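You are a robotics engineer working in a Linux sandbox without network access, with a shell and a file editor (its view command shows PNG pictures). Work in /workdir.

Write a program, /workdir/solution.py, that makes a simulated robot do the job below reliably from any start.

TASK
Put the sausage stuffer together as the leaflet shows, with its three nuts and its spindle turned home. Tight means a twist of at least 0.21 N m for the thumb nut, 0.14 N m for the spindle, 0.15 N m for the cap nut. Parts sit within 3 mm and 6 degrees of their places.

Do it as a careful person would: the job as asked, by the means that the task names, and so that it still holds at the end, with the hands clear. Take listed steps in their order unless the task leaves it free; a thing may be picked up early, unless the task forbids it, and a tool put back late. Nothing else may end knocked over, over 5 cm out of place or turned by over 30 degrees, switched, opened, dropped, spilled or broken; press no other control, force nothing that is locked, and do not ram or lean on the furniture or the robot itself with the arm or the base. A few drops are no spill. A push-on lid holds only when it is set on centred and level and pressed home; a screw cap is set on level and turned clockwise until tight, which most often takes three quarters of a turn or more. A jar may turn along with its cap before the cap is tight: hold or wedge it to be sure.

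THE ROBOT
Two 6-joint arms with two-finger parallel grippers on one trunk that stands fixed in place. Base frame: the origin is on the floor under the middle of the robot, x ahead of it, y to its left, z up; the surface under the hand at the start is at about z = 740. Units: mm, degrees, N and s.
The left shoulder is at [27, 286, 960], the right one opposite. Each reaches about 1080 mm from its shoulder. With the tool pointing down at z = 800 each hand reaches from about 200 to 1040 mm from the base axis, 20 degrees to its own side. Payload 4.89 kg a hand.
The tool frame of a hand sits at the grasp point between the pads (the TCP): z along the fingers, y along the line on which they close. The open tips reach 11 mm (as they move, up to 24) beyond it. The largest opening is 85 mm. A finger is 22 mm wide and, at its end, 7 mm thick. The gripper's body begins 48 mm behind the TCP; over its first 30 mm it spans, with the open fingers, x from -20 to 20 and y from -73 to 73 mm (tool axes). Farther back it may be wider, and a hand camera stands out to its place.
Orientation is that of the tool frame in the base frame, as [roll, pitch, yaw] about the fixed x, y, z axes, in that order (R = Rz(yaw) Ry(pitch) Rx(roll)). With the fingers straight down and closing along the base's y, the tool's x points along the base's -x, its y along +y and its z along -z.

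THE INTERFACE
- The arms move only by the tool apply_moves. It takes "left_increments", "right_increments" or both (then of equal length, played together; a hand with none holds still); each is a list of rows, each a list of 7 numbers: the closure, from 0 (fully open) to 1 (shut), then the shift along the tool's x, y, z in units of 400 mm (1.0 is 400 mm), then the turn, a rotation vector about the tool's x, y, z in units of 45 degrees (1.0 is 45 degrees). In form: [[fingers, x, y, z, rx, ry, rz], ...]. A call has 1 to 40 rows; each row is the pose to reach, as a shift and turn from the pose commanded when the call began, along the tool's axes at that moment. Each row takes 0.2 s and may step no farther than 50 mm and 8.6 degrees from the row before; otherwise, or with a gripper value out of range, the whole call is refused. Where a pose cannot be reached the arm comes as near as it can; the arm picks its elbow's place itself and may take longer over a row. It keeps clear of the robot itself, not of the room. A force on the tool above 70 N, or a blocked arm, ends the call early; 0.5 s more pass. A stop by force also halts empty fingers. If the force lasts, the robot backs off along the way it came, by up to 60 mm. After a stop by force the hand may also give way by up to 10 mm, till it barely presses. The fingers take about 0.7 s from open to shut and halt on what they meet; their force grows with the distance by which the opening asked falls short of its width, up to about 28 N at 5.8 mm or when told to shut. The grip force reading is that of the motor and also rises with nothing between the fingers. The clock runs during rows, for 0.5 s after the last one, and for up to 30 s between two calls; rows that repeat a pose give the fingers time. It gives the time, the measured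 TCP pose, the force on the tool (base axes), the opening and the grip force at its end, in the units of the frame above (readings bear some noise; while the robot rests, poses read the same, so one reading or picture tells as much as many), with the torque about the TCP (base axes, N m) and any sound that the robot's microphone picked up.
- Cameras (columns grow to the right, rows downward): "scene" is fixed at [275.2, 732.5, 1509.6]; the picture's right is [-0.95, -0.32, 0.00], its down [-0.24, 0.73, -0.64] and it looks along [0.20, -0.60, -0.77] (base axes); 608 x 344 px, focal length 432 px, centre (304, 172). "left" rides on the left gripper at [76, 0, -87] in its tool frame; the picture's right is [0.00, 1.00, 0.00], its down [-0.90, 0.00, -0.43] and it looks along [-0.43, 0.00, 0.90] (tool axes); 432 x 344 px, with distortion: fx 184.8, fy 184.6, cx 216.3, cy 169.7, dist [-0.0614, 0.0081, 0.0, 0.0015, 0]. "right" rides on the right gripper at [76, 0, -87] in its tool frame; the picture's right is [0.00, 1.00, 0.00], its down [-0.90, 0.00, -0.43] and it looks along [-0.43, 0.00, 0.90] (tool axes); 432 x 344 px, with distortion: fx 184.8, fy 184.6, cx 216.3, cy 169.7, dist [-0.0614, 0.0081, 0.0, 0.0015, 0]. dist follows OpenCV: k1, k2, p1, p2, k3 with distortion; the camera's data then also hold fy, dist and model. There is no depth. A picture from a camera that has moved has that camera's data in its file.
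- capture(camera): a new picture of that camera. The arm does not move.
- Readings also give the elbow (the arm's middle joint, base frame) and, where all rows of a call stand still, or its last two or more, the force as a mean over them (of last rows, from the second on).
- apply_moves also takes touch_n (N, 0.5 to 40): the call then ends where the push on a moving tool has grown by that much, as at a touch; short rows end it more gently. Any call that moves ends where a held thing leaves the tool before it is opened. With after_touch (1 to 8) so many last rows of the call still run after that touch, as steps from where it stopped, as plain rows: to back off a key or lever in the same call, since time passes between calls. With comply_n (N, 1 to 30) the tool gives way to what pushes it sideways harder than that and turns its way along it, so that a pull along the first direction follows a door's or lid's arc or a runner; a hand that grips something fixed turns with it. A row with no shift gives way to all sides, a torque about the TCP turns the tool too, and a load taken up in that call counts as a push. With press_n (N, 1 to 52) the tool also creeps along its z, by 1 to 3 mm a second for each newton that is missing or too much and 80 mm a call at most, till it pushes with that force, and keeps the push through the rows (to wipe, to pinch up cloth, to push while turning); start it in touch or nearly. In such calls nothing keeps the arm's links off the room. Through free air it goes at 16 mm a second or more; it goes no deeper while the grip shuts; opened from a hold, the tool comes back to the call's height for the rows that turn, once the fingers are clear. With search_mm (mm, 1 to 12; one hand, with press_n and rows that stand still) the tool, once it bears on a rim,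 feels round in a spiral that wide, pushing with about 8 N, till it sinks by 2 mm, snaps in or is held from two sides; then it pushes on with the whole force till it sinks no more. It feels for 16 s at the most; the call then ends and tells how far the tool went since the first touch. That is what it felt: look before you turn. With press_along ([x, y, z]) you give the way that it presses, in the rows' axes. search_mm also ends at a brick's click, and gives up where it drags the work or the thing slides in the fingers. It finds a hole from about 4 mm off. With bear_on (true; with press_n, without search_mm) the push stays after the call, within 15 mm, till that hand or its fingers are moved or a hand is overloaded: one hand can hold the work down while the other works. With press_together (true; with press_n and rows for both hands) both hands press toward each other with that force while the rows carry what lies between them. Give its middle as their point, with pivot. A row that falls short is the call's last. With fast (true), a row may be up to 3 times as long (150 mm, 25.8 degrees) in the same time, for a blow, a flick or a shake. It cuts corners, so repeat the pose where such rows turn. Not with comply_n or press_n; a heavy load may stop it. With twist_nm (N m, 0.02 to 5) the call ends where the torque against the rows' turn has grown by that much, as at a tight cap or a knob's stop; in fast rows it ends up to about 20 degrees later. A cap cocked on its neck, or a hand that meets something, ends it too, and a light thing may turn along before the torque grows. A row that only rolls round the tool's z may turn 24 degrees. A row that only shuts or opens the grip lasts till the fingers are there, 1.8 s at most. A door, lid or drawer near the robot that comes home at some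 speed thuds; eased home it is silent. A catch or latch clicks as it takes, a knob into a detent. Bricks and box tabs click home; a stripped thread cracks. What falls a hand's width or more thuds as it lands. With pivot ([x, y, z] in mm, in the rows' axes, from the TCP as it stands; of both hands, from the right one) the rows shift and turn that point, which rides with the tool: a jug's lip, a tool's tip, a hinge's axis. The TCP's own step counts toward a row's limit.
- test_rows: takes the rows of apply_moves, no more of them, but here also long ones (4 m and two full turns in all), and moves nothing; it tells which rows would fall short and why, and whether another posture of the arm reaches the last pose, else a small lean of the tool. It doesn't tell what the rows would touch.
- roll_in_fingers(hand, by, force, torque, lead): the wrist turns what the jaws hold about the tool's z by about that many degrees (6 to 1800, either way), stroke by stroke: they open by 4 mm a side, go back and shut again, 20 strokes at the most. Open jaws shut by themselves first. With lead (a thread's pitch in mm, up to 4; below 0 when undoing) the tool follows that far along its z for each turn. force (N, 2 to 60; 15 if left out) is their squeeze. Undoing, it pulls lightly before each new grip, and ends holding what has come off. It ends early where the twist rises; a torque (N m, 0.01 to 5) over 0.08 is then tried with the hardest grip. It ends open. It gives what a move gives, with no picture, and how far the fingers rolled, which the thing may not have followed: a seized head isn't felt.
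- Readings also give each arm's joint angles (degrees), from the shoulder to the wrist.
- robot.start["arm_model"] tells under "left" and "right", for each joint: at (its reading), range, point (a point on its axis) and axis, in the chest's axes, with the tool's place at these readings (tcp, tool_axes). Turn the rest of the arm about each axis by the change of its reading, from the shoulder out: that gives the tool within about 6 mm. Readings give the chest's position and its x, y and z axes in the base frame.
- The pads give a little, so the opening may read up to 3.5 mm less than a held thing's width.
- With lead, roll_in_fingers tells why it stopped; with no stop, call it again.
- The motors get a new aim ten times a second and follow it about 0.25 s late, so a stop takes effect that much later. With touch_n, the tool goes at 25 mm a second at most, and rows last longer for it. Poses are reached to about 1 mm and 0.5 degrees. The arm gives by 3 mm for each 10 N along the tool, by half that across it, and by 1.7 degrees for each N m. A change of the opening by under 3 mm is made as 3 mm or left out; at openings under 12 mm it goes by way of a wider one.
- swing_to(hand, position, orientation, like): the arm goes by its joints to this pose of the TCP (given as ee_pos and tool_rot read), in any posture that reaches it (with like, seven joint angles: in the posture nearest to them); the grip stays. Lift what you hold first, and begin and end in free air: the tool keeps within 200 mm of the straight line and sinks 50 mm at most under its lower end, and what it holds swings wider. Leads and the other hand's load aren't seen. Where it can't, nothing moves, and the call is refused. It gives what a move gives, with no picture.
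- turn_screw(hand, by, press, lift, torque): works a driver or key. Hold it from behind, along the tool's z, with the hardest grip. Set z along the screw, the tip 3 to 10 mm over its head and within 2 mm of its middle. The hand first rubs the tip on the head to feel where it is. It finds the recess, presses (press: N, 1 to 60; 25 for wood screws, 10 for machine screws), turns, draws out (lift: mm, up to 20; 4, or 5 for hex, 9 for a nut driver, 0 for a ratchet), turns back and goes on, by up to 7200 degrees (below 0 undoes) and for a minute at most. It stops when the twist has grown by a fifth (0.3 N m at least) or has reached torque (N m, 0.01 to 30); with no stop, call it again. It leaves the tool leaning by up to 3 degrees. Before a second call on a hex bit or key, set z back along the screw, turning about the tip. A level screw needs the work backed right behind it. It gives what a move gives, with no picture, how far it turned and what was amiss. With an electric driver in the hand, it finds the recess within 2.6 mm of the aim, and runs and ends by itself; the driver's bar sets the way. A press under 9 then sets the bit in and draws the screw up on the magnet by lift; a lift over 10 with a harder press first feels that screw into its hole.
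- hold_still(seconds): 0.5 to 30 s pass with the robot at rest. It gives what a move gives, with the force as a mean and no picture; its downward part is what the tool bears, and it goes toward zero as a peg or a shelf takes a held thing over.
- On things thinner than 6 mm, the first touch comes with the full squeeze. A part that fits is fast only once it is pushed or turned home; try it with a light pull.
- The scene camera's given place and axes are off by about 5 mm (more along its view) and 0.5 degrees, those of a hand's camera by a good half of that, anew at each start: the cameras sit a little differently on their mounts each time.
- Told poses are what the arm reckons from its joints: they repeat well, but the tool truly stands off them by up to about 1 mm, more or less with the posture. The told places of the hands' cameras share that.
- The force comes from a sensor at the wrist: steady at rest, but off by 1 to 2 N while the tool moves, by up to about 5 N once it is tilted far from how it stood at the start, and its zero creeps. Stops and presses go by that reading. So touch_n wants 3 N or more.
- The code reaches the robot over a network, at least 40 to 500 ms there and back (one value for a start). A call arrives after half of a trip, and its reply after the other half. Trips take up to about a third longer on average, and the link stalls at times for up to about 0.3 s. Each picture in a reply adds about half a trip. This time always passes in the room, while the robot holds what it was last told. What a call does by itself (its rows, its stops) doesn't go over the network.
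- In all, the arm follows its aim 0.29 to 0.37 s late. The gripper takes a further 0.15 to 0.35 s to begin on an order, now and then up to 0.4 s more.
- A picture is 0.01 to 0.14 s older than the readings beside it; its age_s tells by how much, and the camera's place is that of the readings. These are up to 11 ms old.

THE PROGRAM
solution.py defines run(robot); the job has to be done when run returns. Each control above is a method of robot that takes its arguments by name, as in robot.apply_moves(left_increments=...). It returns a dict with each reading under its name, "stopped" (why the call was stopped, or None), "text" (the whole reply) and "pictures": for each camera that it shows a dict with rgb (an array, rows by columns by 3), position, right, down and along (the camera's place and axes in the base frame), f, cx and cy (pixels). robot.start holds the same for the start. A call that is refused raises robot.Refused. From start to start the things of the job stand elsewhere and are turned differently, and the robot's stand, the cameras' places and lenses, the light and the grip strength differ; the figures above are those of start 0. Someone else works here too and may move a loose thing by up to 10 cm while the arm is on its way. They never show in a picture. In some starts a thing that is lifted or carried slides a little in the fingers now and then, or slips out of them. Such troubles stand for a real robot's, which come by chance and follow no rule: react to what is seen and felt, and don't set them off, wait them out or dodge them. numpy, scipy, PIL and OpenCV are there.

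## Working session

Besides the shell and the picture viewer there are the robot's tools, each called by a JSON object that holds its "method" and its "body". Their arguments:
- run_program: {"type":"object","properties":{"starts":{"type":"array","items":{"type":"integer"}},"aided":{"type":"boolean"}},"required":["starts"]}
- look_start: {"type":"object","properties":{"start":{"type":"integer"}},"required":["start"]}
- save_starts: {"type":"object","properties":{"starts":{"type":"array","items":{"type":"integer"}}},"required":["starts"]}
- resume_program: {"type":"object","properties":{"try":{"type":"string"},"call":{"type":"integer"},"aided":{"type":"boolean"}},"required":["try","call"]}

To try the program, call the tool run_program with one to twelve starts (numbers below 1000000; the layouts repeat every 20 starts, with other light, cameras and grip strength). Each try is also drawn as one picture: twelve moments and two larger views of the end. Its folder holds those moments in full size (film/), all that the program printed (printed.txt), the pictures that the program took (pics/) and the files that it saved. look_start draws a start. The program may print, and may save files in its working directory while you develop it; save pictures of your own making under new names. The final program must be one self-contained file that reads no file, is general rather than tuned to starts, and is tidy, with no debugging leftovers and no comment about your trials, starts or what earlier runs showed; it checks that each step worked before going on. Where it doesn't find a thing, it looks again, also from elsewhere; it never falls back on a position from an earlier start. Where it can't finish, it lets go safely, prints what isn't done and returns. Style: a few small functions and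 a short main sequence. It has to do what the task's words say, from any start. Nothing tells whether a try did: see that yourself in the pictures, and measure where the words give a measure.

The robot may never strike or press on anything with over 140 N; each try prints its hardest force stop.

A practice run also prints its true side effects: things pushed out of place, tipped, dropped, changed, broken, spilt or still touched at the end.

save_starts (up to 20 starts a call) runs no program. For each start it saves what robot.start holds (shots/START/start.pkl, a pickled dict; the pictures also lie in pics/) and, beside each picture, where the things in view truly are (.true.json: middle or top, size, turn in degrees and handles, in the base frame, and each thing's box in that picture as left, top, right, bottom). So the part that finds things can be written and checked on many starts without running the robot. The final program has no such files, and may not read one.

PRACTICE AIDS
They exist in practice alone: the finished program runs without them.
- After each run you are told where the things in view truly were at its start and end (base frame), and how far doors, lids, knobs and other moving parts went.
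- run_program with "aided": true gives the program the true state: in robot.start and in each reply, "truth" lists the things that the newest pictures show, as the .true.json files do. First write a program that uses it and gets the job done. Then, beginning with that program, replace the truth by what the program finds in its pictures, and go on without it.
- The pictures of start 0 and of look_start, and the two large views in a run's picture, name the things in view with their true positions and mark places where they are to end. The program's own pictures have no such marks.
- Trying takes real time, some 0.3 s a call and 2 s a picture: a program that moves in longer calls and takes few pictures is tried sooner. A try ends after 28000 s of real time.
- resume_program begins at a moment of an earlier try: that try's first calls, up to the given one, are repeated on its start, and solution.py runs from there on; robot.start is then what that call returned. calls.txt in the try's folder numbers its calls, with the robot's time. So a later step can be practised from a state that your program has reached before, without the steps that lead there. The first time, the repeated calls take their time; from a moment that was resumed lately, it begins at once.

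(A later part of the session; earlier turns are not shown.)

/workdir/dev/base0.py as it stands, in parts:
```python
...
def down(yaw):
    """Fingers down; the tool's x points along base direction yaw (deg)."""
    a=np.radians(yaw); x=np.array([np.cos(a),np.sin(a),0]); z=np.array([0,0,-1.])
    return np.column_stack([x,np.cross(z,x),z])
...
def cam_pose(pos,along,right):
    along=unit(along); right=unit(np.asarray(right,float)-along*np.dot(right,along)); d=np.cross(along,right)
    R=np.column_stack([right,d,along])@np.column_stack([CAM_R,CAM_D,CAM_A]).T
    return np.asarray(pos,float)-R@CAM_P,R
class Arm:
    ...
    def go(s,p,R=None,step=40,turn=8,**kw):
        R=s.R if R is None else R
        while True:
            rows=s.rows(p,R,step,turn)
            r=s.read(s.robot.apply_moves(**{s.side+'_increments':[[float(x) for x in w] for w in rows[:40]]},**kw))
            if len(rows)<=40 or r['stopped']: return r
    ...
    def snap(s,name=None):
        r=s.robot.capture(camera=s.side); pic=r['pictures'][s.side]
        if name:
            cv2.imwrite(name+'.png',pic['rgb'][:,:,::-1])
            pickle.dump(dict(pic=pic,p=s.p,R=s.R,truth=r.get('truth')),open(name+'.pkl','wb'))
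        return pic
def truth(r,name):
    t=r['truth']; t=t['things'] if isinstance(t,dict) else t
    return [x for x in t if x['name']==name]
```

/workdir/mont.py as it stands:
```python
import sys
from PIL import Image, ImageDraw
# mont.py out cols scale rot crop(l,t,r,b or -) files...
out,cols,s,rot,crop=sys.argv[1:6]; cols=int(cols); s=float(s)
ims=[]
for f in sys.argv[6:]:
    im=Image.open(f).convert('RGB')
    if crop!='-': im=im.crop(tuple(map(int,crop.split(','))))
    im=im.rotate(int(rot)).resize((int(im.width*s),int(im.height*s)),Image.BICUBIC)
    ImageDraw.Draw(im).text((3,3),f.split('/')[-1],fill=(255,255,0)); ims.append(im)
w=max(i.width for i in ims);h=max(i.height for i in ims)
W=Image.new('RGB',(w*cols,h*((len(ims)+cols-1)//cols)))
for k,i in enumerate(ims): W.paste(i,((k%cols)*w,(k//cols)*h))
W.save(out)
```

View /workdir/tmp/a.png

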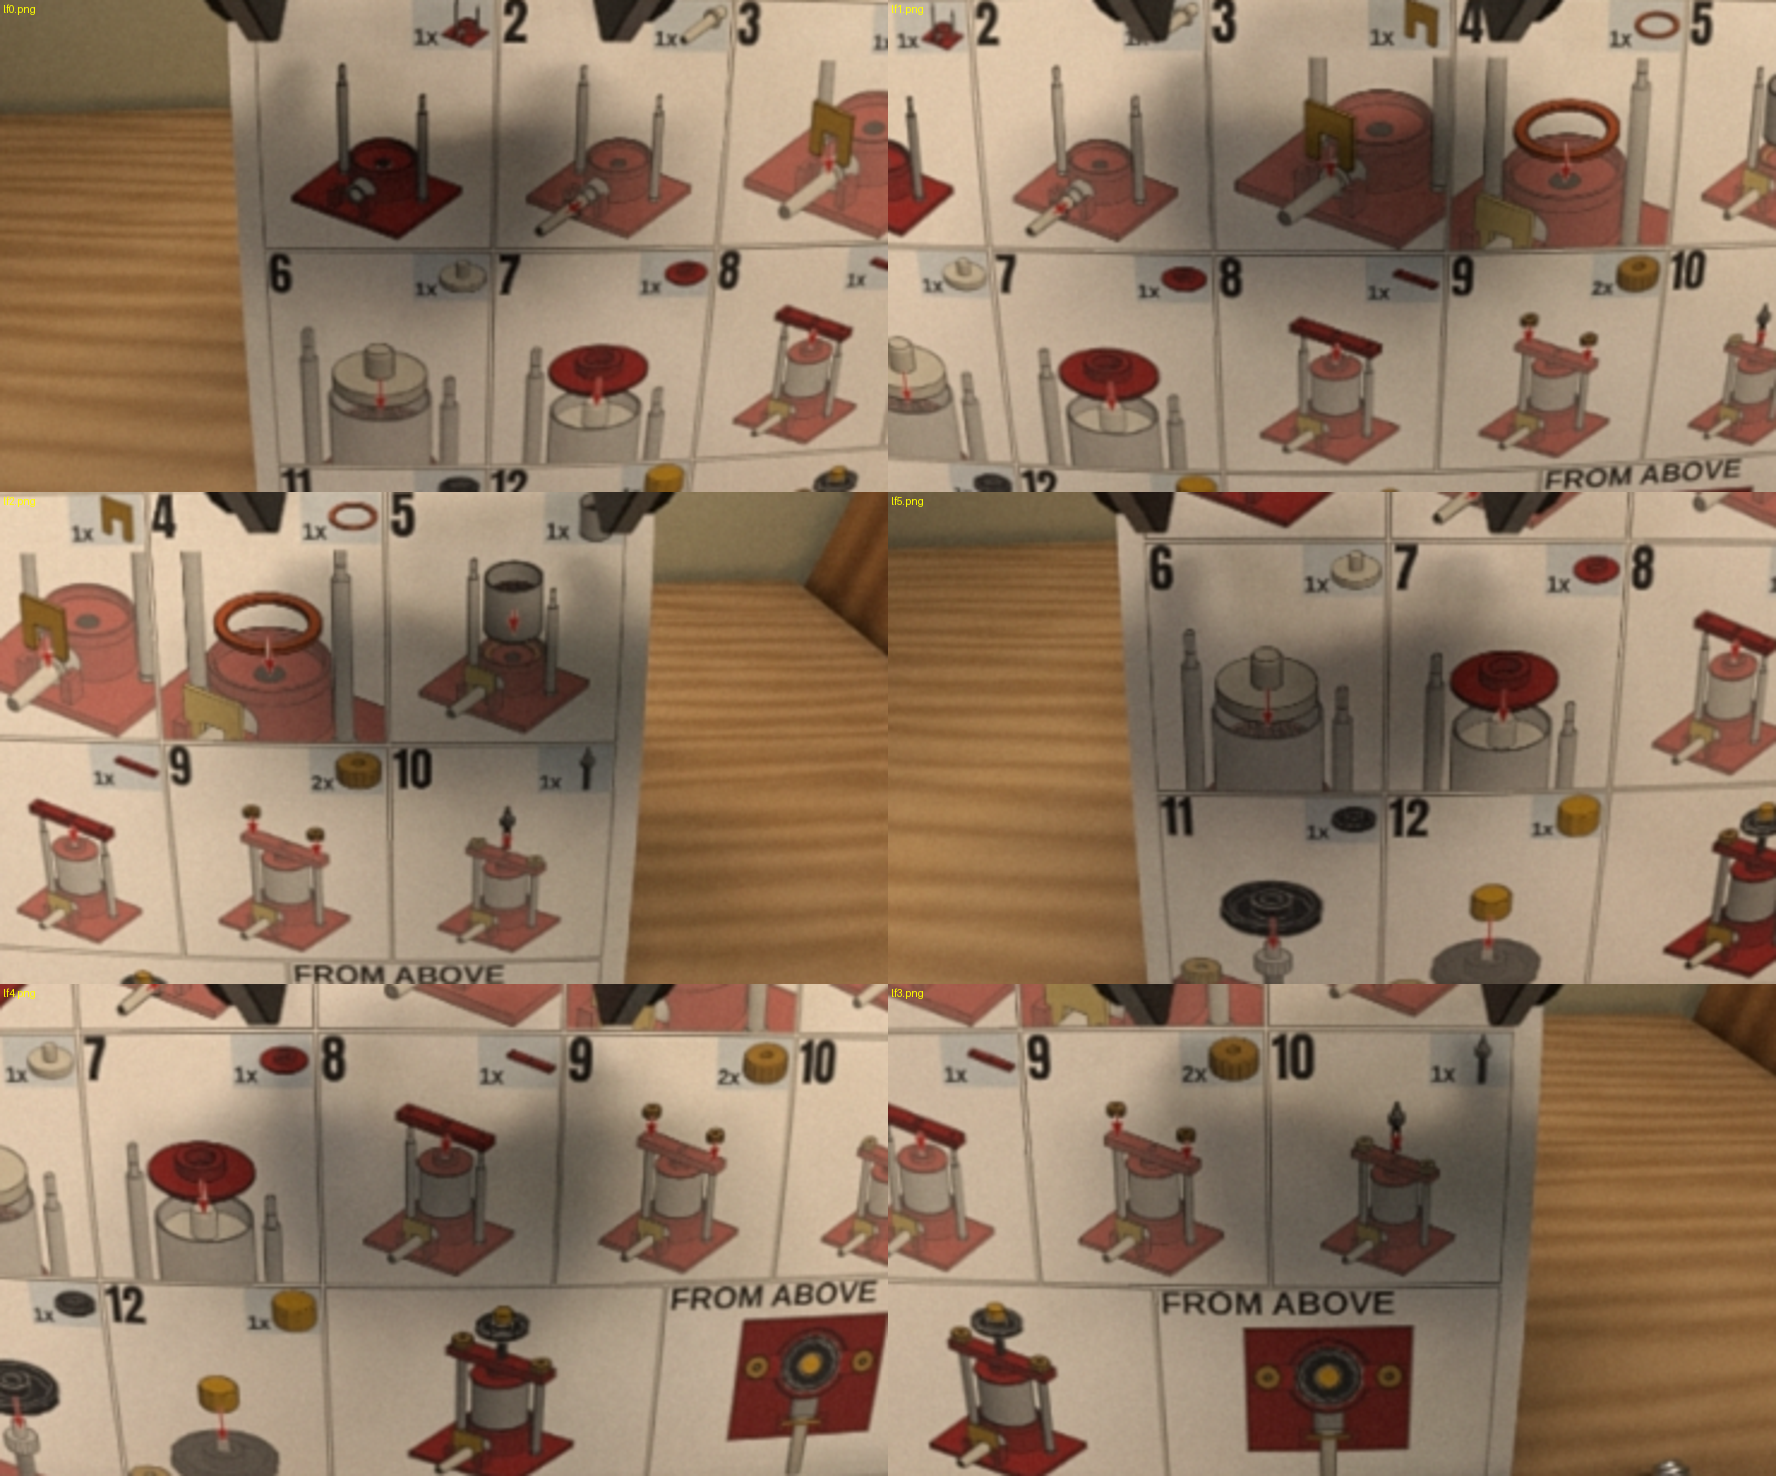

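View /workdir/tmp/b.png

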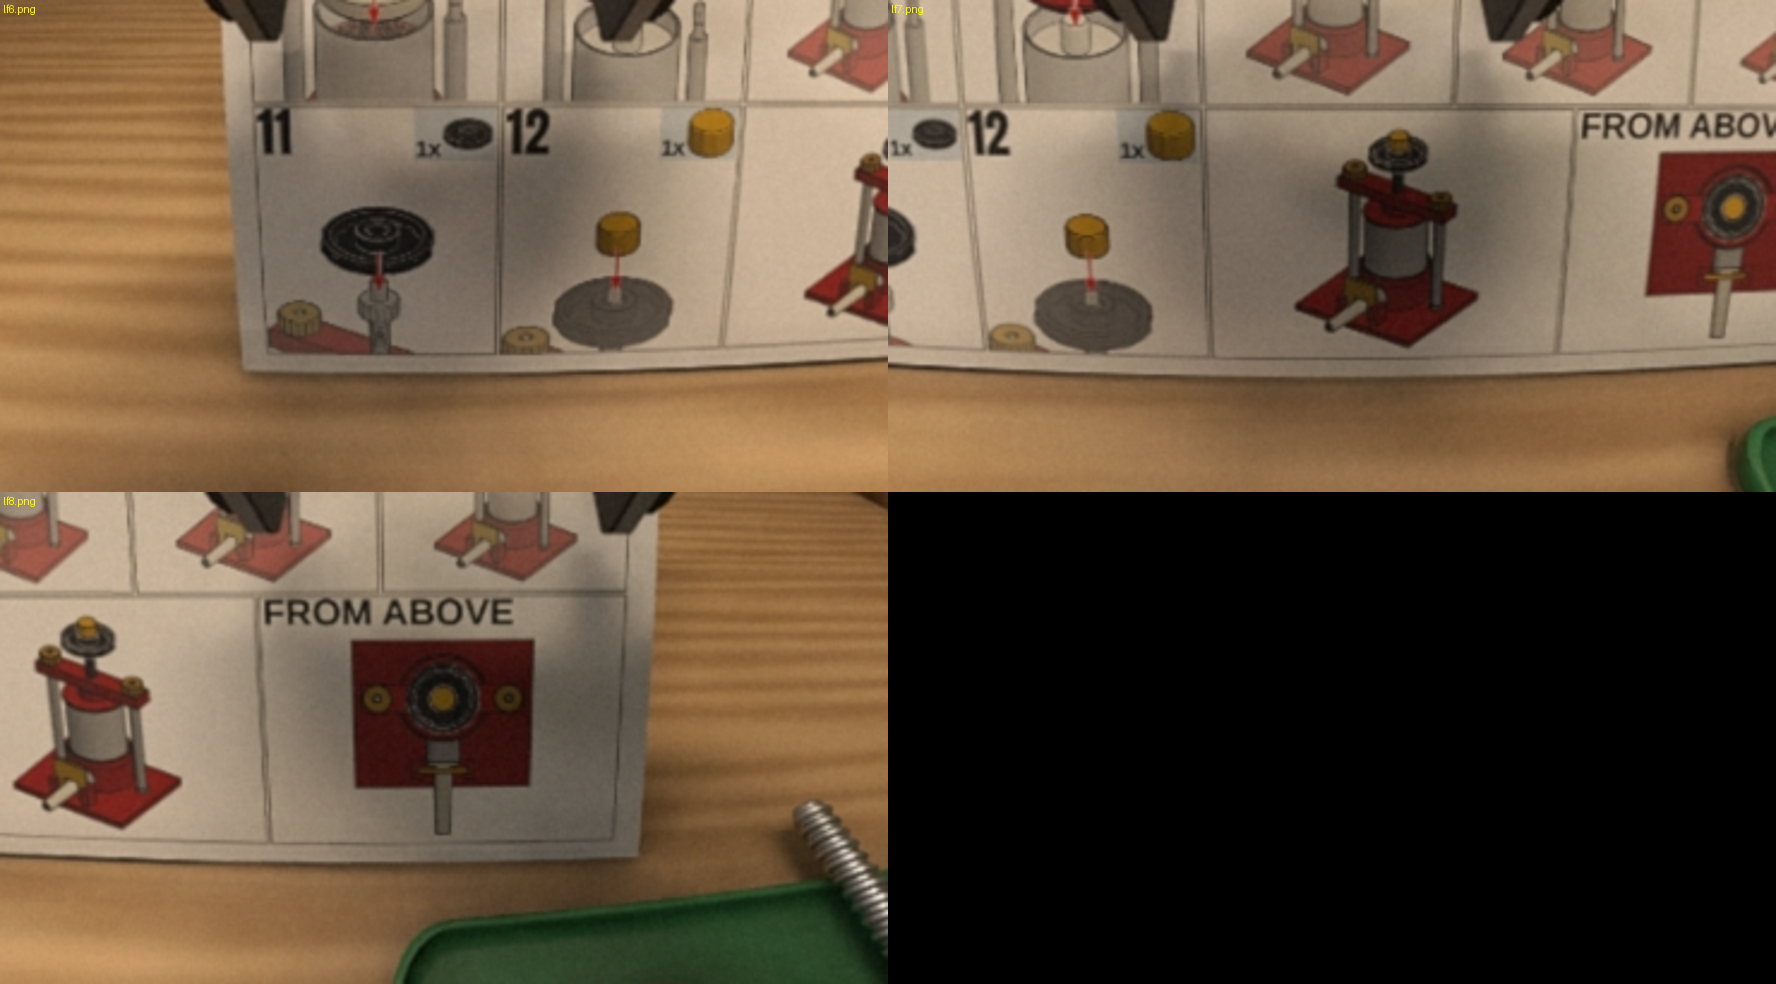

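```bash
cd /workdir; cat dev/base0.py > solution.py; cat >> solution.py <<'E'
def look(A,target,az,el,dist,name,lift=0):
    """camera looks toward azimuth az, el degrees below level"""
    a=np.radians(az); e=np.radians(el)
    along=np.array([np.cos(a)*np.cos(e),np.sin(a)*np.cos(e),-np.sin(e)]); right=np.array([-np.sin(a),np.cos(a),0])
    pos=np.asarray(target,float)-along*dist
    e2=np.radians(el-lift); along=np.array([np.cos(a)*np.cos(e2),np.sin(a)*np.cos(e2),-np.sin(e2)])
    p,R=cam_pose(pos,along,right)
    r=A.go(p,R); print(name,r['stopped'],np.round(A.p-p),np.round(p)); A.snap(name)
def run(robot):
    L=Arm(robot,'left'); Rr=Arm(robot,'right')
    T=lambda n:np.array(truth(robot.start,n)[0]['centre'])
    for n,k in (('stuffing tube','tube'),('locking clip','clip'),('sealing ring','ring'),('filled barrel','barrel')):
        c=T(n)
        L.go([*c[:2],980],down(180))
        look(L,c+[0,0,15],0,90,175 if k=='barrel' else 150,k+'_top',15)
        L.go([*c[:2],950],down(180))
        az={'tube':-80,'clip':-80,'ring':0,'barrel':0}[k]
        L.go([*c[:2],950],down(180+az))
        look(L,c,az,35,190 if k=='barrel' else 160,k+'_side',10)
        L.go(L.p+[0,0,120])
    L.go([550,350,1050],down(180))
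    s=truth(robot.start,'stuffer stand')[0]; c=np.array(s['centre']); y=s['yaw']
    o=np.array([np.cos(np.radians(y-90)),np.sin(np.radians(y-90)),0])
    L.go([*c[:2],1050],down(180+y+90))
    look(L,[*(c+o*30)[:2],770],y+90,90,290,'stand_top0',15)
    look(L,[*(c+o*70)[:2],770],y+90,90,290,'stand_top1',15)
    L.go([*(c+o*120)[:2],1000])
    look(L,[*(c+o*70)[:2],775],y+90,90,150,'stand_out_top',15)
    look(L,[*(c+o*70)[:2],775],y+90,55,150,'stand_out_55',10)
    look(L,[*(c+o*70)[:2],775],y+90,25,160,'stand_out_25',0)
    look(L,[*c[:2],850],y+90,25,240,'stand_front',5)
    L.go([*(c+o*120)[:2],1000],down(180+y+90))
    L.go([*(c+o*100)[:2],1000],down(180+y))
    look(L,[*(c+o*90)[:2],775],y,40,170,'stand_out_side',10)
    L.go([*L.p[:2],1050])
    L.go([500,400,1050],down(180))
    for n,k in (('piston','piston'),('hand grip','grip'),('barrel cover','cover'),('cap nut','cap'),('spindle','spindle'),('yoke','yoke'),('thumb nut','nut')):
        c=T(n)
        Rr.go([*c[:2],980],down(180))
        look(Rr,c+[0,0,15],0,90,200 if k=='spindle' else 150,k+'_top',15)
        Rr.go([*Rr.p[:2],950])
        az={'piston':0,'grip':60,'cover':60,'cap':60,'spindle':30,'yoke':80,'nut':30}[k]
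        Rr.go([*c[:2],950],down(180+az))
        look(Rr,c+[0,0,20 if k=='spindle' else 0],az,25 if k=='spindle' else 35,175,k+'_side',10)
        Rr.go(Rr.p+[0,0,120])
E
```

```text
(no output)
```

{"method": "run_program", "body": {"starts": [19], "aided": true}}

```text
start 19: the program ran to its end; ended at 144 s after 109 calls; force stops 0; side effects: none; picture: runs/005_start19/film.png
truly, at the start (base frame, mm): stuffer stand middle [622.0, 142.0, 833.0], turned -72.0 degrees; sealing ring middle [495.0, 499.0, 754.0], turned -90.0 degrees; filled barrel middle [672.0, 496.0, 786.0], turned -125.0 degrees; piston middle [482.0, -79.0, 763.0], turned -95.0 degrees; barrel cover middle [671.0, -97.0, 755.0], turned -95.0 degrees; yoke middle [607.0, -252.0, 752.0], turned -5.0 degrees; hand grip middle [575.0, -83.0, 752.0], turned -95.0 degrees; stuffing tube middle [635.0, 376.0, 764.0], turned -90.0 degrees; locking clip middle [496.0, 374.0, 773.0], turned -90.0 degrees; thumb nut middle [464.0, -173.0, 750.0], turned -95.0 degrees; thumb nut middle [451.0, -231.0, 750.0], turned -143.0 degrees; spindle middle [570.0, -162.0, 793.0], turned -95.0 degrees; cap nut middle [619.0, -167.0, 752.0], turned -6.0 degrees; salt shaker middle [850.0, -620.0, 898.0], turned -90.0 degrees; spindle tray middle [570.0, -157.0, 753.0], turned -95.0 degrees; sausage stuffer leaflet middle [873.0, 178.0, 873.0], turned -90.0 degrees
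truly, at the end (base frame, mm): stuffer stand middle [622.0, 142.0, 833.0], turned -72.0 degrees; sealing ring middle [495.0, 499.0, 754.0], turned -90.0 degrees; filled barrel middle [672.0, 496.0, 786.0], turned -125.0 degrees; piston middle [482.0, -79.0, 763.0], turned -95.0 degrees; barrel cover middle [671.0, -97.0, 755.0], turned -95.0 degrees; yoke middle [607.0, -252.0, 752.0], turned -5.0 degrees; hand grip middle [575.0, -83.0, 752.0], turned -95.0 degrees; stuffing tube middle [635.0, 376.0, 764.0], turned -90.0 degrees; locking clip middle [496.0, 374.0, 773.0], turned -90.0 degrees; thumb nut middle [464.0, -172.0, 750.0], turned -95.0 degrees; thumb nut middle [451.0, -230.0, 750.0], turned -143.0 degrees; spindle middle [572.0, -158.0, 793.0], turned -97.0 degrees; cap nut middle [619.0, -167.0, 752.0], turned -6.0 degrees; spindle tray middle [571.0, -157.0, 753.0], turned -95.0 degrees; barrel tray middle [581.0, 440.0, 752.0], turned -90.0 degrees
tube_top None [-1. -0.  1.] [694. 376. 830.]
tube_side None [1. 1. 1.] [632. 393. 837.]
clip_top None [-1.  1.  0.] [555. 374. 839.]
clip_side None [-1. -1.  0.] [493. 391. 846.]
ring_top None [ 0. -0. -1.] [554. 499. 820.]
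ring_side None [ 1. -0. -0.] [478. 499. 827.]
barrel_top None [-0.  0.  0.] [731. 496. 877.]
barrel_side None [0. 0. 1.] [630. 496. 876.]
stand_top0 None [1. 0. 0.] [650. 151. 961.]
stand_top1 None [-0. -0.  0.] [611. 139. 961.]
stand_out_top None [-3. -1.  2.] [611. 139. 826.]
stand_out_55 None [ 3.  1. -0.] [569. 125. 841.]
stand_out_25 None [ 0. -0. -1.] [526. 111. 824.]
stand_front None [0. 0. 0.] [525. 110. 943.]
stand_out_side None [ 0.  1. -0.] [531. 132. 856.]
piston_top None [1. 1. 0.] [541. -79. 829.]
piston_side None [-0.  1.  1.] [453. -79. 845.]
grip_top None [ 0. -1.  0.] [634. -83. 818.]
grip_side None [-0.  0.  1.] [ 560. -108.  834.]
cover_top None [-0.  0. -1.] [730. -97. 821.]
cover_side None [ 0. -0.  0.] [ 656. -122.  837.]
cap_top None [ 0.  0. -0.] [ 678. -167.  818.]
cap_side None [-1. -0.  0.] [ 604. -192.  834.]
spindle_top None [ 1.  0. -0.] [ 629. -162.  909.]
spindle_side None [0. 0. 1.] [ 533. -184.  888.]
yoke_top None [ 1.  0. -1.] [ 666. -252.  818.]
yoke_side None [-0. -0.  1.] [ 602. -281.  834.]
nut_top None [-0.  1.  0.] [ 523. -173.  816.]
nut_side None [-0. -0.  1.] [ 439. -188.  832.]
```

```bash
cd /workdir; d=runs/005_start19; python3 mont.py tmp/a.png 3 2.0 180 66,0,366,240 $d/stand_top0.png $d/stand_top1.png $d/stand_out_top.png $d/stand_out_55.png $d/stand_out_25.png $d/stand_out_side.png; python3 mont.py tmp/b.png 4 2.6 180 131,50,301,215 $d/tube_top.png $d/tube_side.png $d/clip_top.png $d/clip_side.png $d/ring_top.png $d/ring_side.png $d/barrel_top.png $d/barrel_side.png
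```

```text
(no output)
```

View /workdir/tmp/a.png

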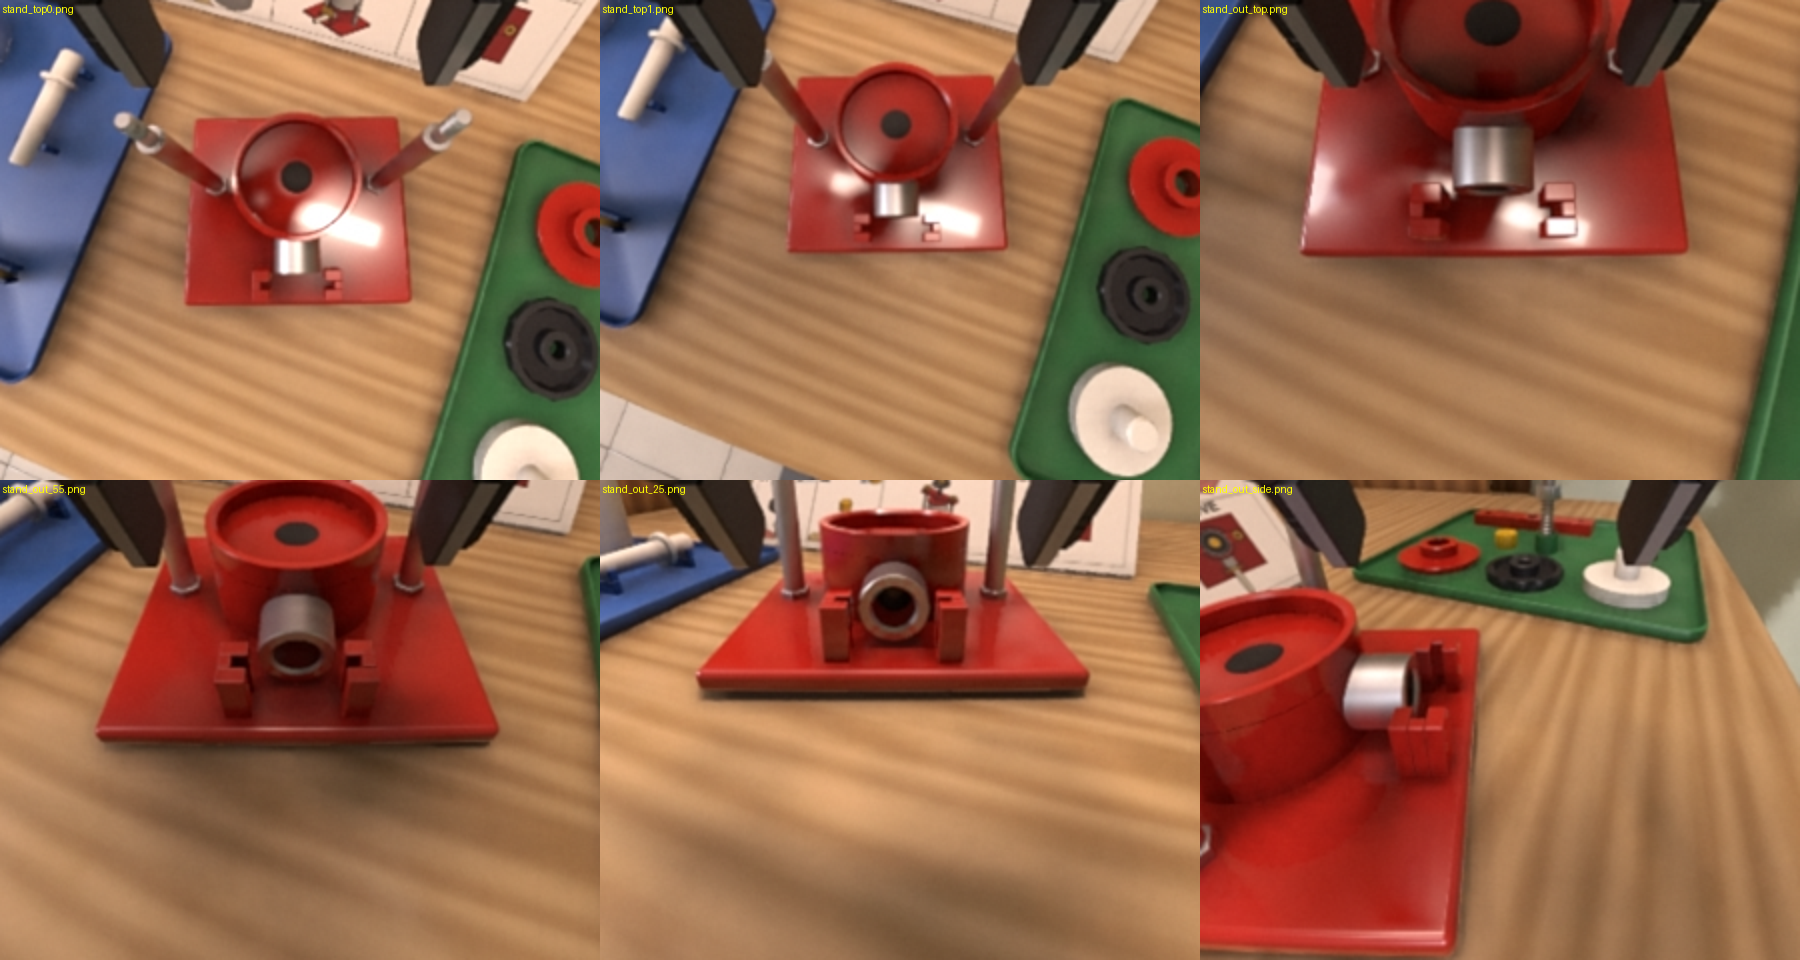

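View /workdir/tmp/b.png

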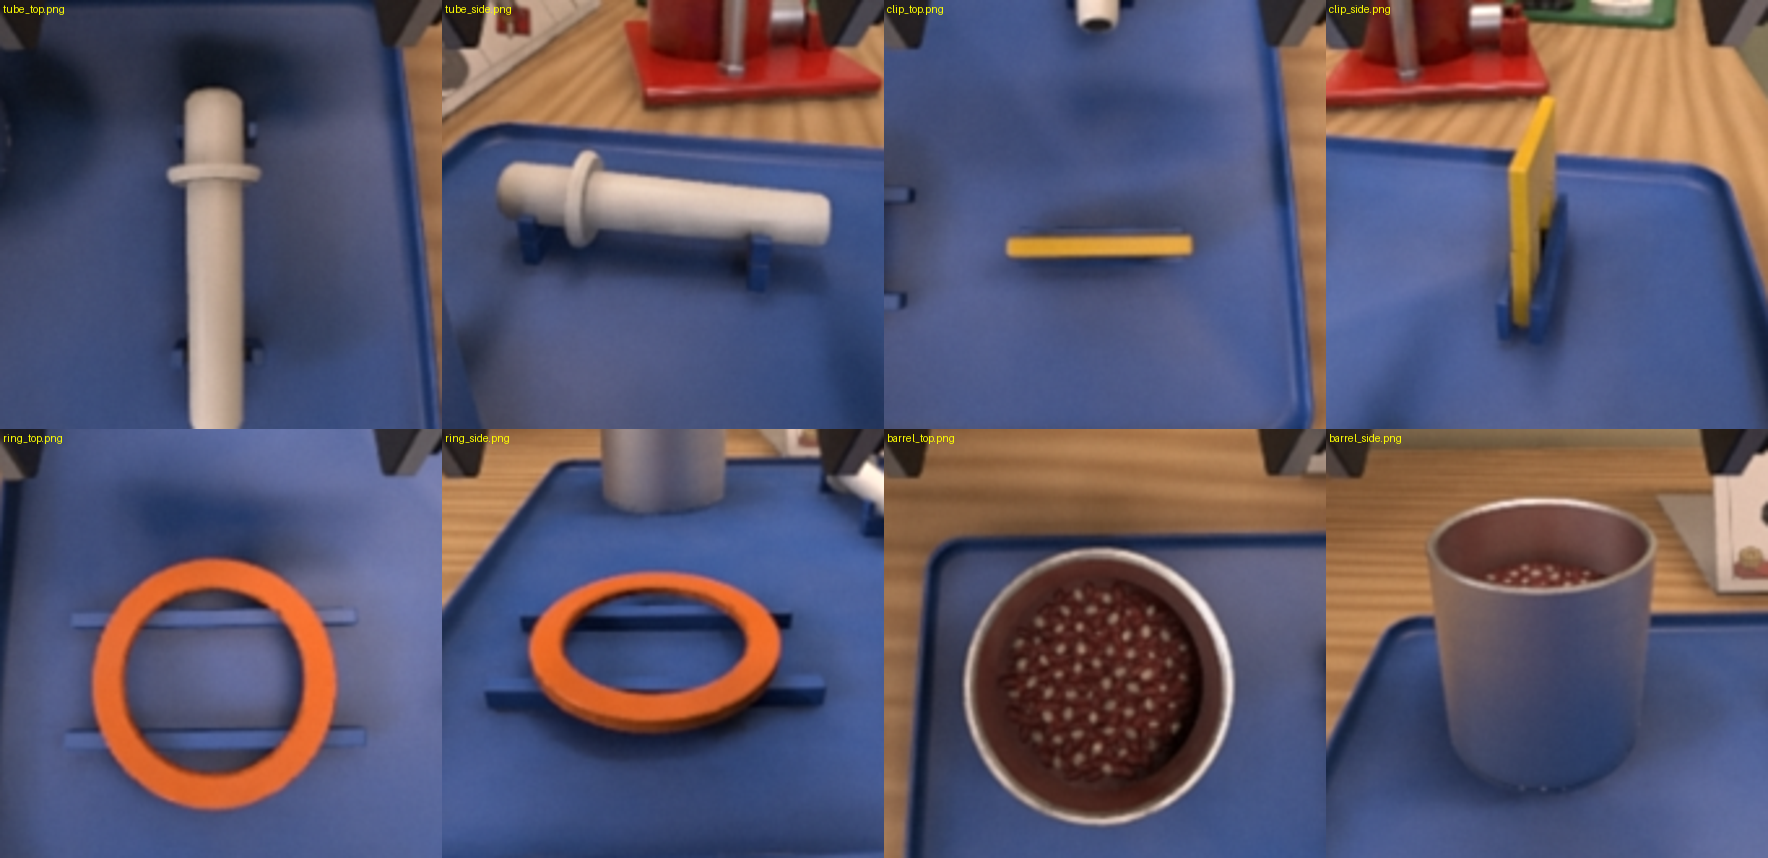

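```bash
cd /workdir; d=runs/005_start19; python3 mont.py tmp/a.png 5 2.2 180 131,50,301,215 $d/piston_top.png $d/piston_side.png $d/grip_top.png $d/grip_side.png $d/cover_top.png $d/cover_side.png $d/cap_top.png $d/cap_side.png $d/spindle_top.png $d/spindle_side.png $d/yoke_top.png $d/yoke_side.png $d/nut_top.png $d/nut_side.png; python3 mont.py tmp/b.png 2 5 180 156,70,276,230 $d/spindle_side.png $d/cap_side.png
```

```text
(no output)
```

View /workdir/tmp/a.png

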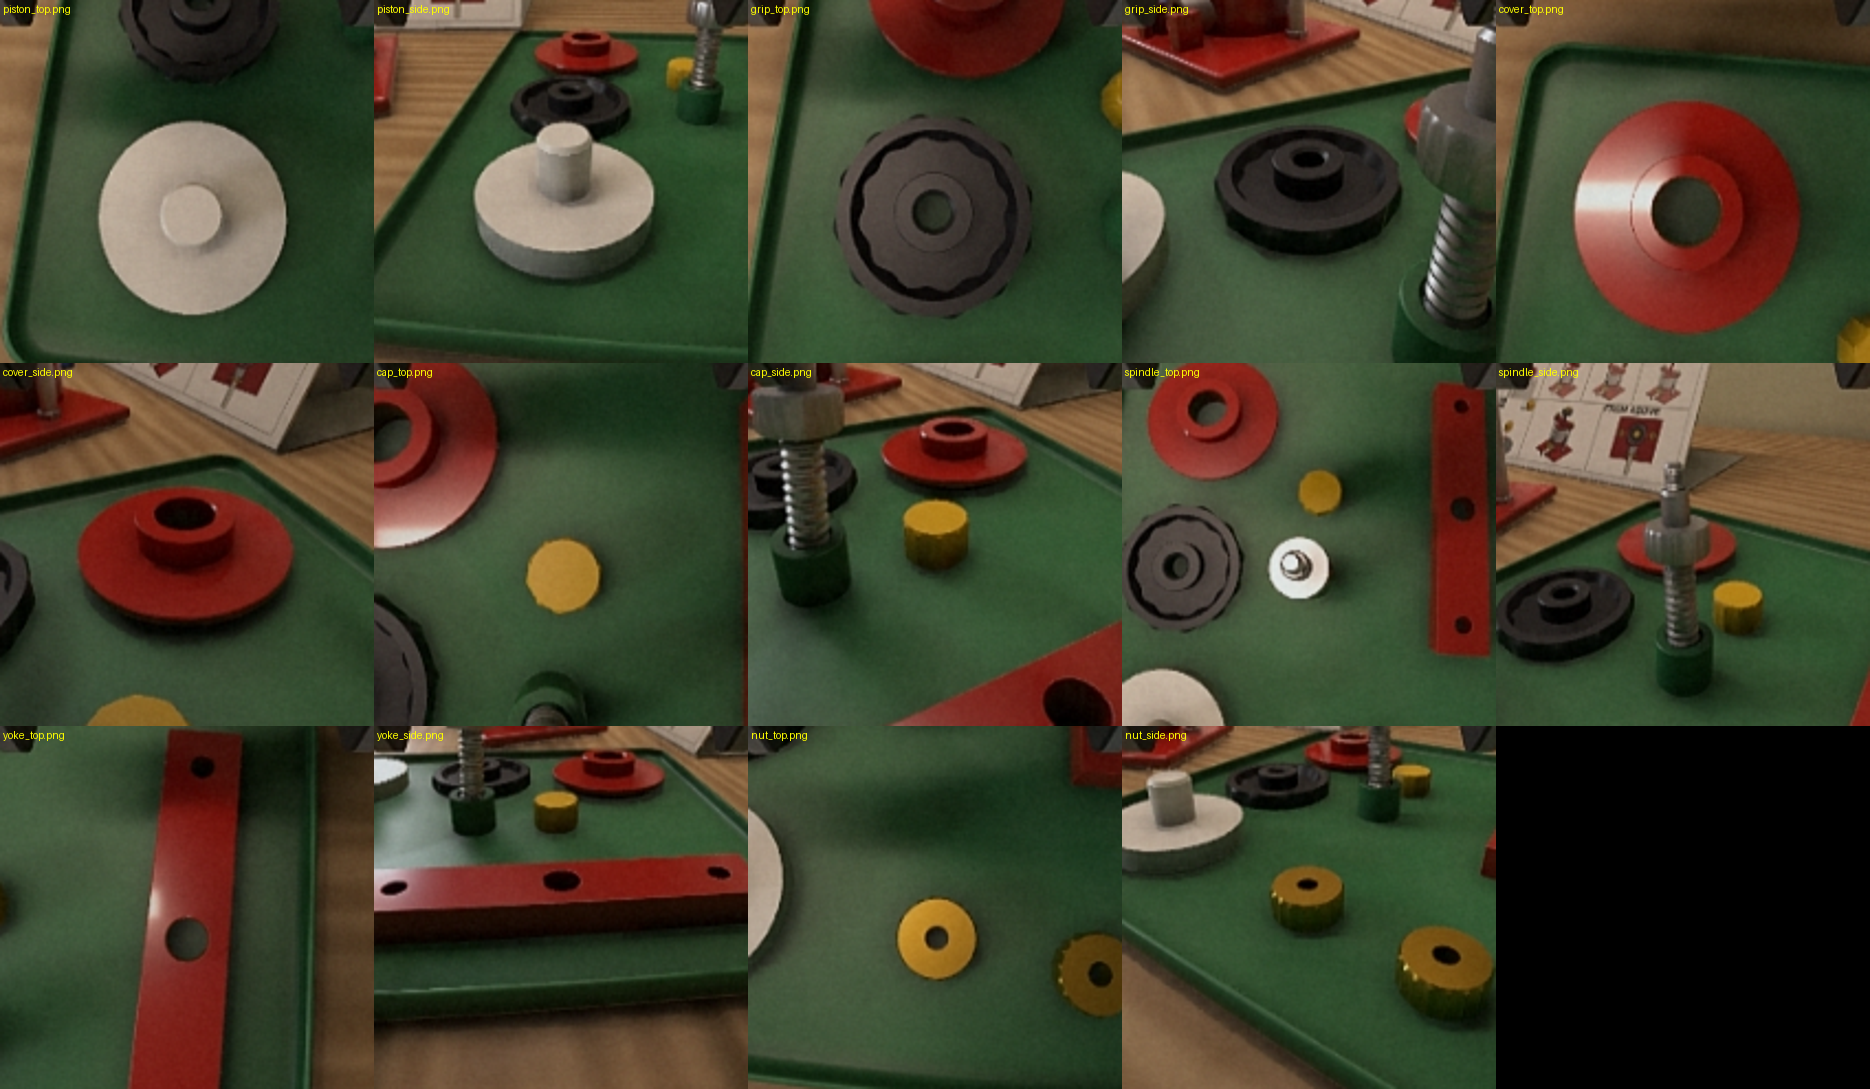

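View /workdir/tmp/b.png

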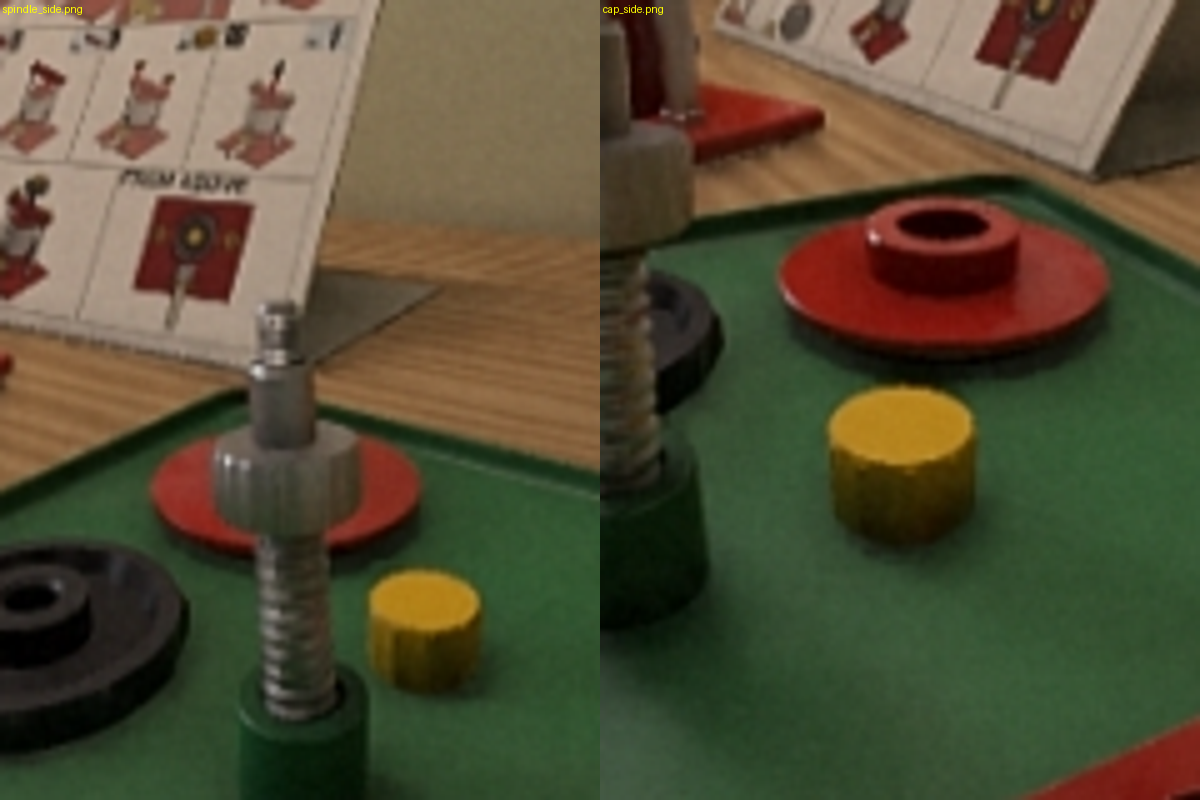

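```bash
cd /workdir; cat > dev/vt.py <<'E'
import numpy as np, cv2, pickle
def project(pic,P):
    d=np.asarray(P,float)-pic['position']; z=d@pic['along']; x=d@pic['right']/z; y=d@pic['down']/z
    if 'dist' in pic:
        k1,k2,p1,p2,k3=pic['dist']; r2=x*x+y*y; g=1+r2*(k1+r2*(k2+r2*k3))
        x,y=x*g+2*p1*x*y+p2*(r2+2*x*x),y*g+p1*(r2+2*y*y)+2*p2*x*y
    return np.stack([pic['f']*x+pic['cx'],pic.get('fy',pic['f'])*y+pic['cy']],-1)
def load(f): return pickle.load(open(f,'rb'))
OFF=-0.5
def rect(pic,o,ex,ey,xr,yr,s=6,grid=10,label=''):
    xs=np.arange(xr[0],xr[1],1/s); ys=np.arange(yr[1],yr[0],-1/s)
    P=np.asarray(o,float)+xs[None,:,None]*np.asarray(ex,float)+ys[:,None,None]*np.asarray(ey,float)
    uv=(project(pic,P)+OFF).astype(np.float32)
    im=cv2.remap(pic['rgb'],uv[...,0],uv[...,1],cv2.INTER_CUBIC)
    im=np.clip(255*(im/255.)**0.7,0,255).astype(np.uint8)
    if grid:
        for x in np.arange(np.ceil(xr[0]/grid)*grid,xr[1],grid):
            for y in np.arange(np.ceil(yr[0]/grid)*grid,yr[1],grid):
                c=(int(round((x-xr[0])*s)),int(round((yr[1]-y)*s))); cv2.drawMarker(im,c,(0,255,255) if x*y else (255,0,255),cv2.MARKER_CROSS,5,1)
            cv2.putText(im,'%d'%x,(int((x-xr[0])*s)-8,im.shape[0]-3),0,0.35,(255,255,255),1)
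        for y in np.arange(np.ceil(yr[0]/grid)*grid,yr[1],grid):
            cv2.putText(im,'%d'%y,(1,int((yr[1]-y)*s)+3),0,0.35,(255,255,255),1)
    cv2.putText(im,label,(30,12),0,0.45,(255,255,0),1)
    return im
def mont(ims,cols,out):
    w=max(i.shape[1] for i in ims);h=max(i.shape[0] for i in ims)
    W=np.zeros((h*((len(ims)+cols-1)//cols),w*cols,3),np.uint8)
    for k,i in enumerate(ims): W[(k//cols)*h:(k//cols)*h+i.shape[0],(k%cols)*w:(k%cols)*w+i.shape[1]]=i
    cv2.imwrite(out,W[:,:,::-1])
def dirv(a): a=np.radians(a); return np.array([np.cos(a),np.sin(a),0])
Z=np.array([0,0,1.])
E
cat > tmp/m1.py <<'E'
import sys; sys.path.insert(0,'dev')
from vt import *
d='runs/005_start19/'
P=lambda n:load(d+n+'.pkl')['pic']
c=np.array([622,142,0.]); ex=dirv(-72); ey=dirv(18)
ims=[]
ims.append(rect(P('stand_top0'),c+Z*752,ex,ey,(-100,100),(-90,90),3,10,'top0 z752'))
ims.append(rect(P('stand_top0'),c+Z*926,ex,ey,(-100,100),(-90,90),3,10,'top0 z926'))
ims.append(rect(P('stand_top0'),c+Z*800,ex,ey,(-100,100),(-90,90),3,10,'top0 z800'))
ims.append(rect(P('stand_front'),c+ey*17,ex,Z,(-100,100),(750,930),3,10,'front y17'))
ims.append(rect(P('stand_out_55'),c+Z*752,ex,ey,(-100,100),(-90,90),3,10,'55 z752'))
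ims.append(rect(P('stand_out_55'),c+Z*800,ex,ey,(-100,100),(-90,90),3,10,'55 z800'))
mont(ims,3,'tmp/a.png')
E
python3 tmp/m1.py
```

```text
(no output)
```

View /workdir/tmp/a.png

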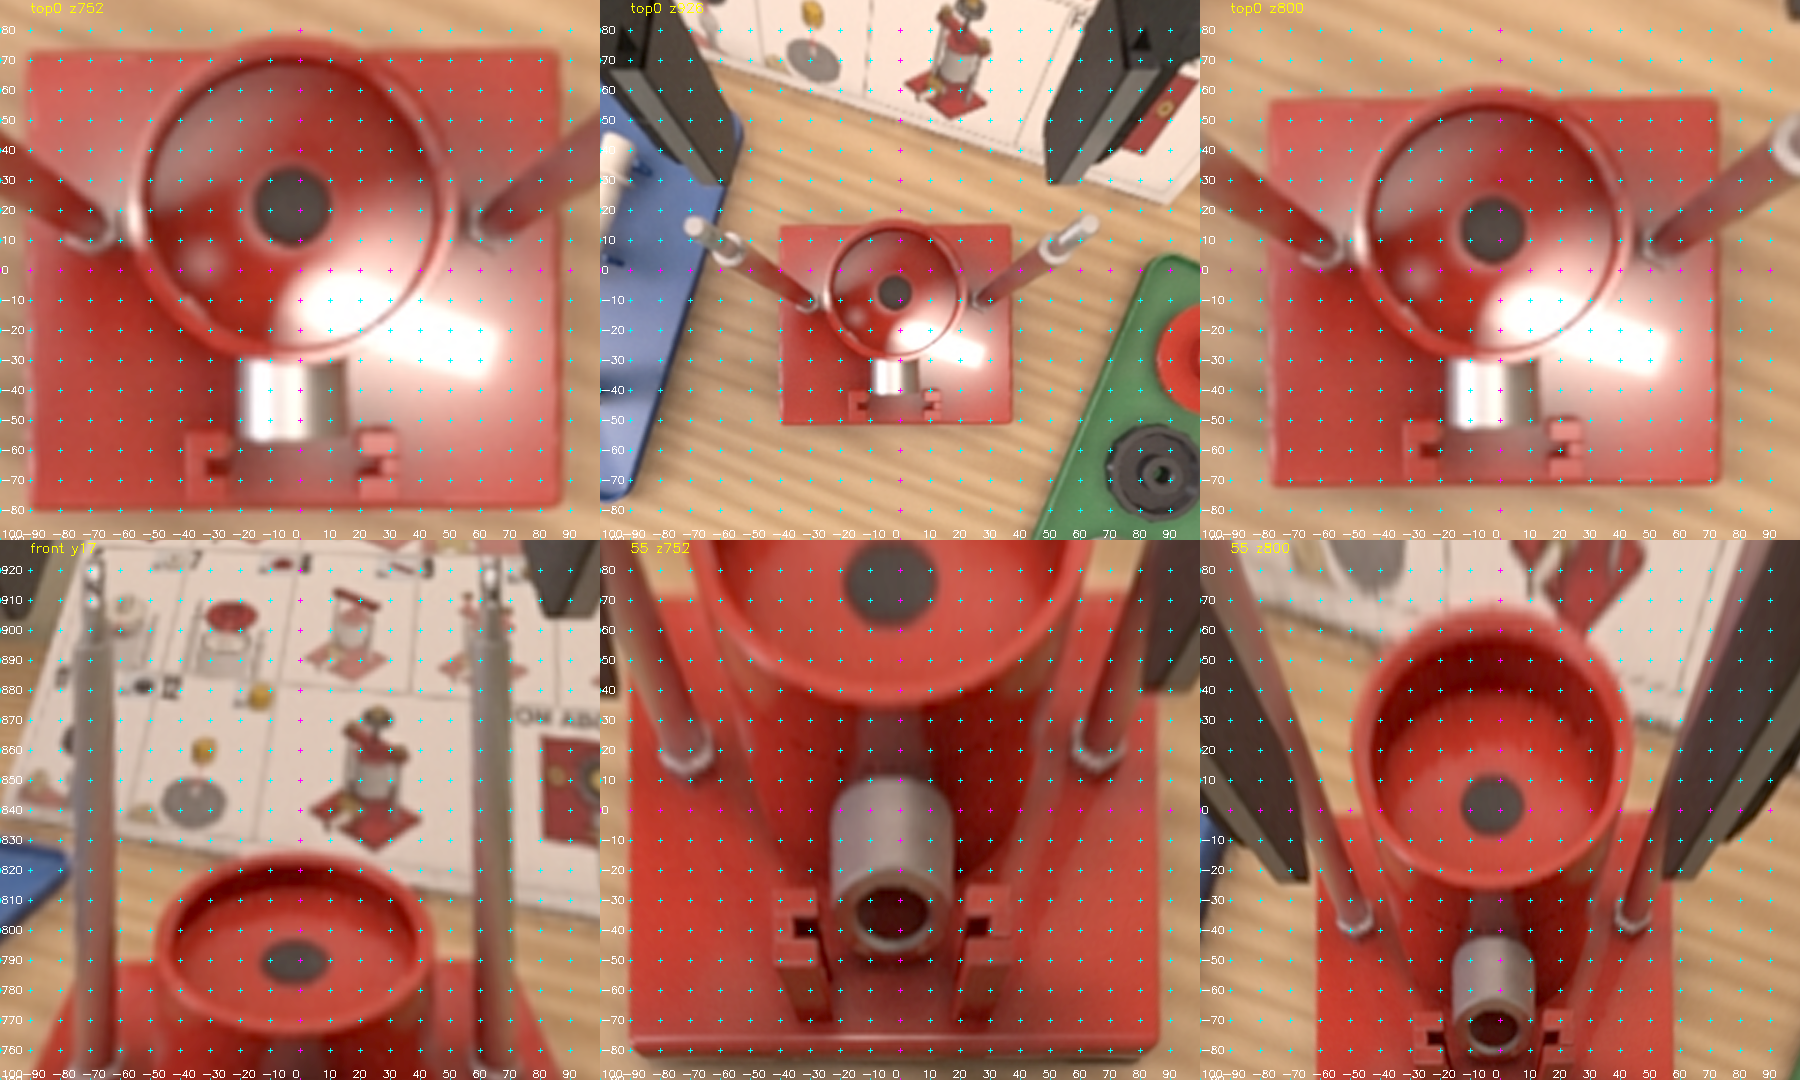

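```bash
cd /workdir; cat > tmp/m1.py <<'E'
import sys; sys.path.insert(0,'dev')
from vt import *
d='runs/005_start19/'
P=lambda n:load(d+n+'.pkl')['pic']
X=dirv(0);Y=dirv(90)
ims=[]
ims.append(rect(P('tube_top'),[635,376,764],X,Y,(-60,60),(-25,25),5,5,'tube top z764'))
ims.append(rect(P('tube_side'),[635,376,0],X,Z,(-60,60),(740,790),5,5,'tube side'))
ims.append(rect(P('spindle_side'),[572,-158,0],Z,dirv(120),(735,855),(-25,25),5,5,'spindle'))
ims.append(rect(P('yoke_top'),[607,-252,760],dirv(-5),dirv(85),(-40,90),(-25,25),4.6,5,'yoke'))
ims.append(rect(P('ring_top'),[495,499,757],X,Y,(-60,60),(-25,25),5,5,'ring'))
ims.append(rect(P('barrel_top'),[672,496,829],X,Y,(-60,60),(-25,25),5,5,'barrel'))
ims.append(rect(P('piston_top'),[482,-79,758],X,Y,(-60,60),(-25,25),5,5,'piston 758'))
ims.append(rect(P('piston_top'),[482,-79,782],X,Y,(-60,60),(-25,25),5,5,'piston 782'))
ims.append(rect(P('cover_top'),[671,-97,766],X,Y,(-60,60),(-25,25),5,5,'cover 766'))
ims.append(rect(P('grip_top'),[575,-83,760],X,Y,(-60,60),(-25,25),5,5,'grip 760'))
ims.append(rect(P('nut_top'),[464,-172,757],X,Y,(-60,60),(-25,25),5,5,'nut 757'))
ims.append(rect(P('cap_top'),[619,-167,761],X,Y,(-60,60),(-25,25),5,5,'cap 761'))
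ims.append(rect(P('piston_side'),[482,-79,0],Y,Z,(-60,60),(735,790),5,5,'piston side'))
ims.append(rect(P('cover_side'),[671,-97,0],dirv(150),Z,(-60,60),(730,785),5,5,'cover side'))
ims.append(rect(P('grip_side'),[575,-83,0],dirv(150),Z,(-60,60),(725,780),5,5,'grip side'))
mont(ims,3,'tmp/a.png')
E
python3 tmp/m1.py
```

```text
(no output)
```

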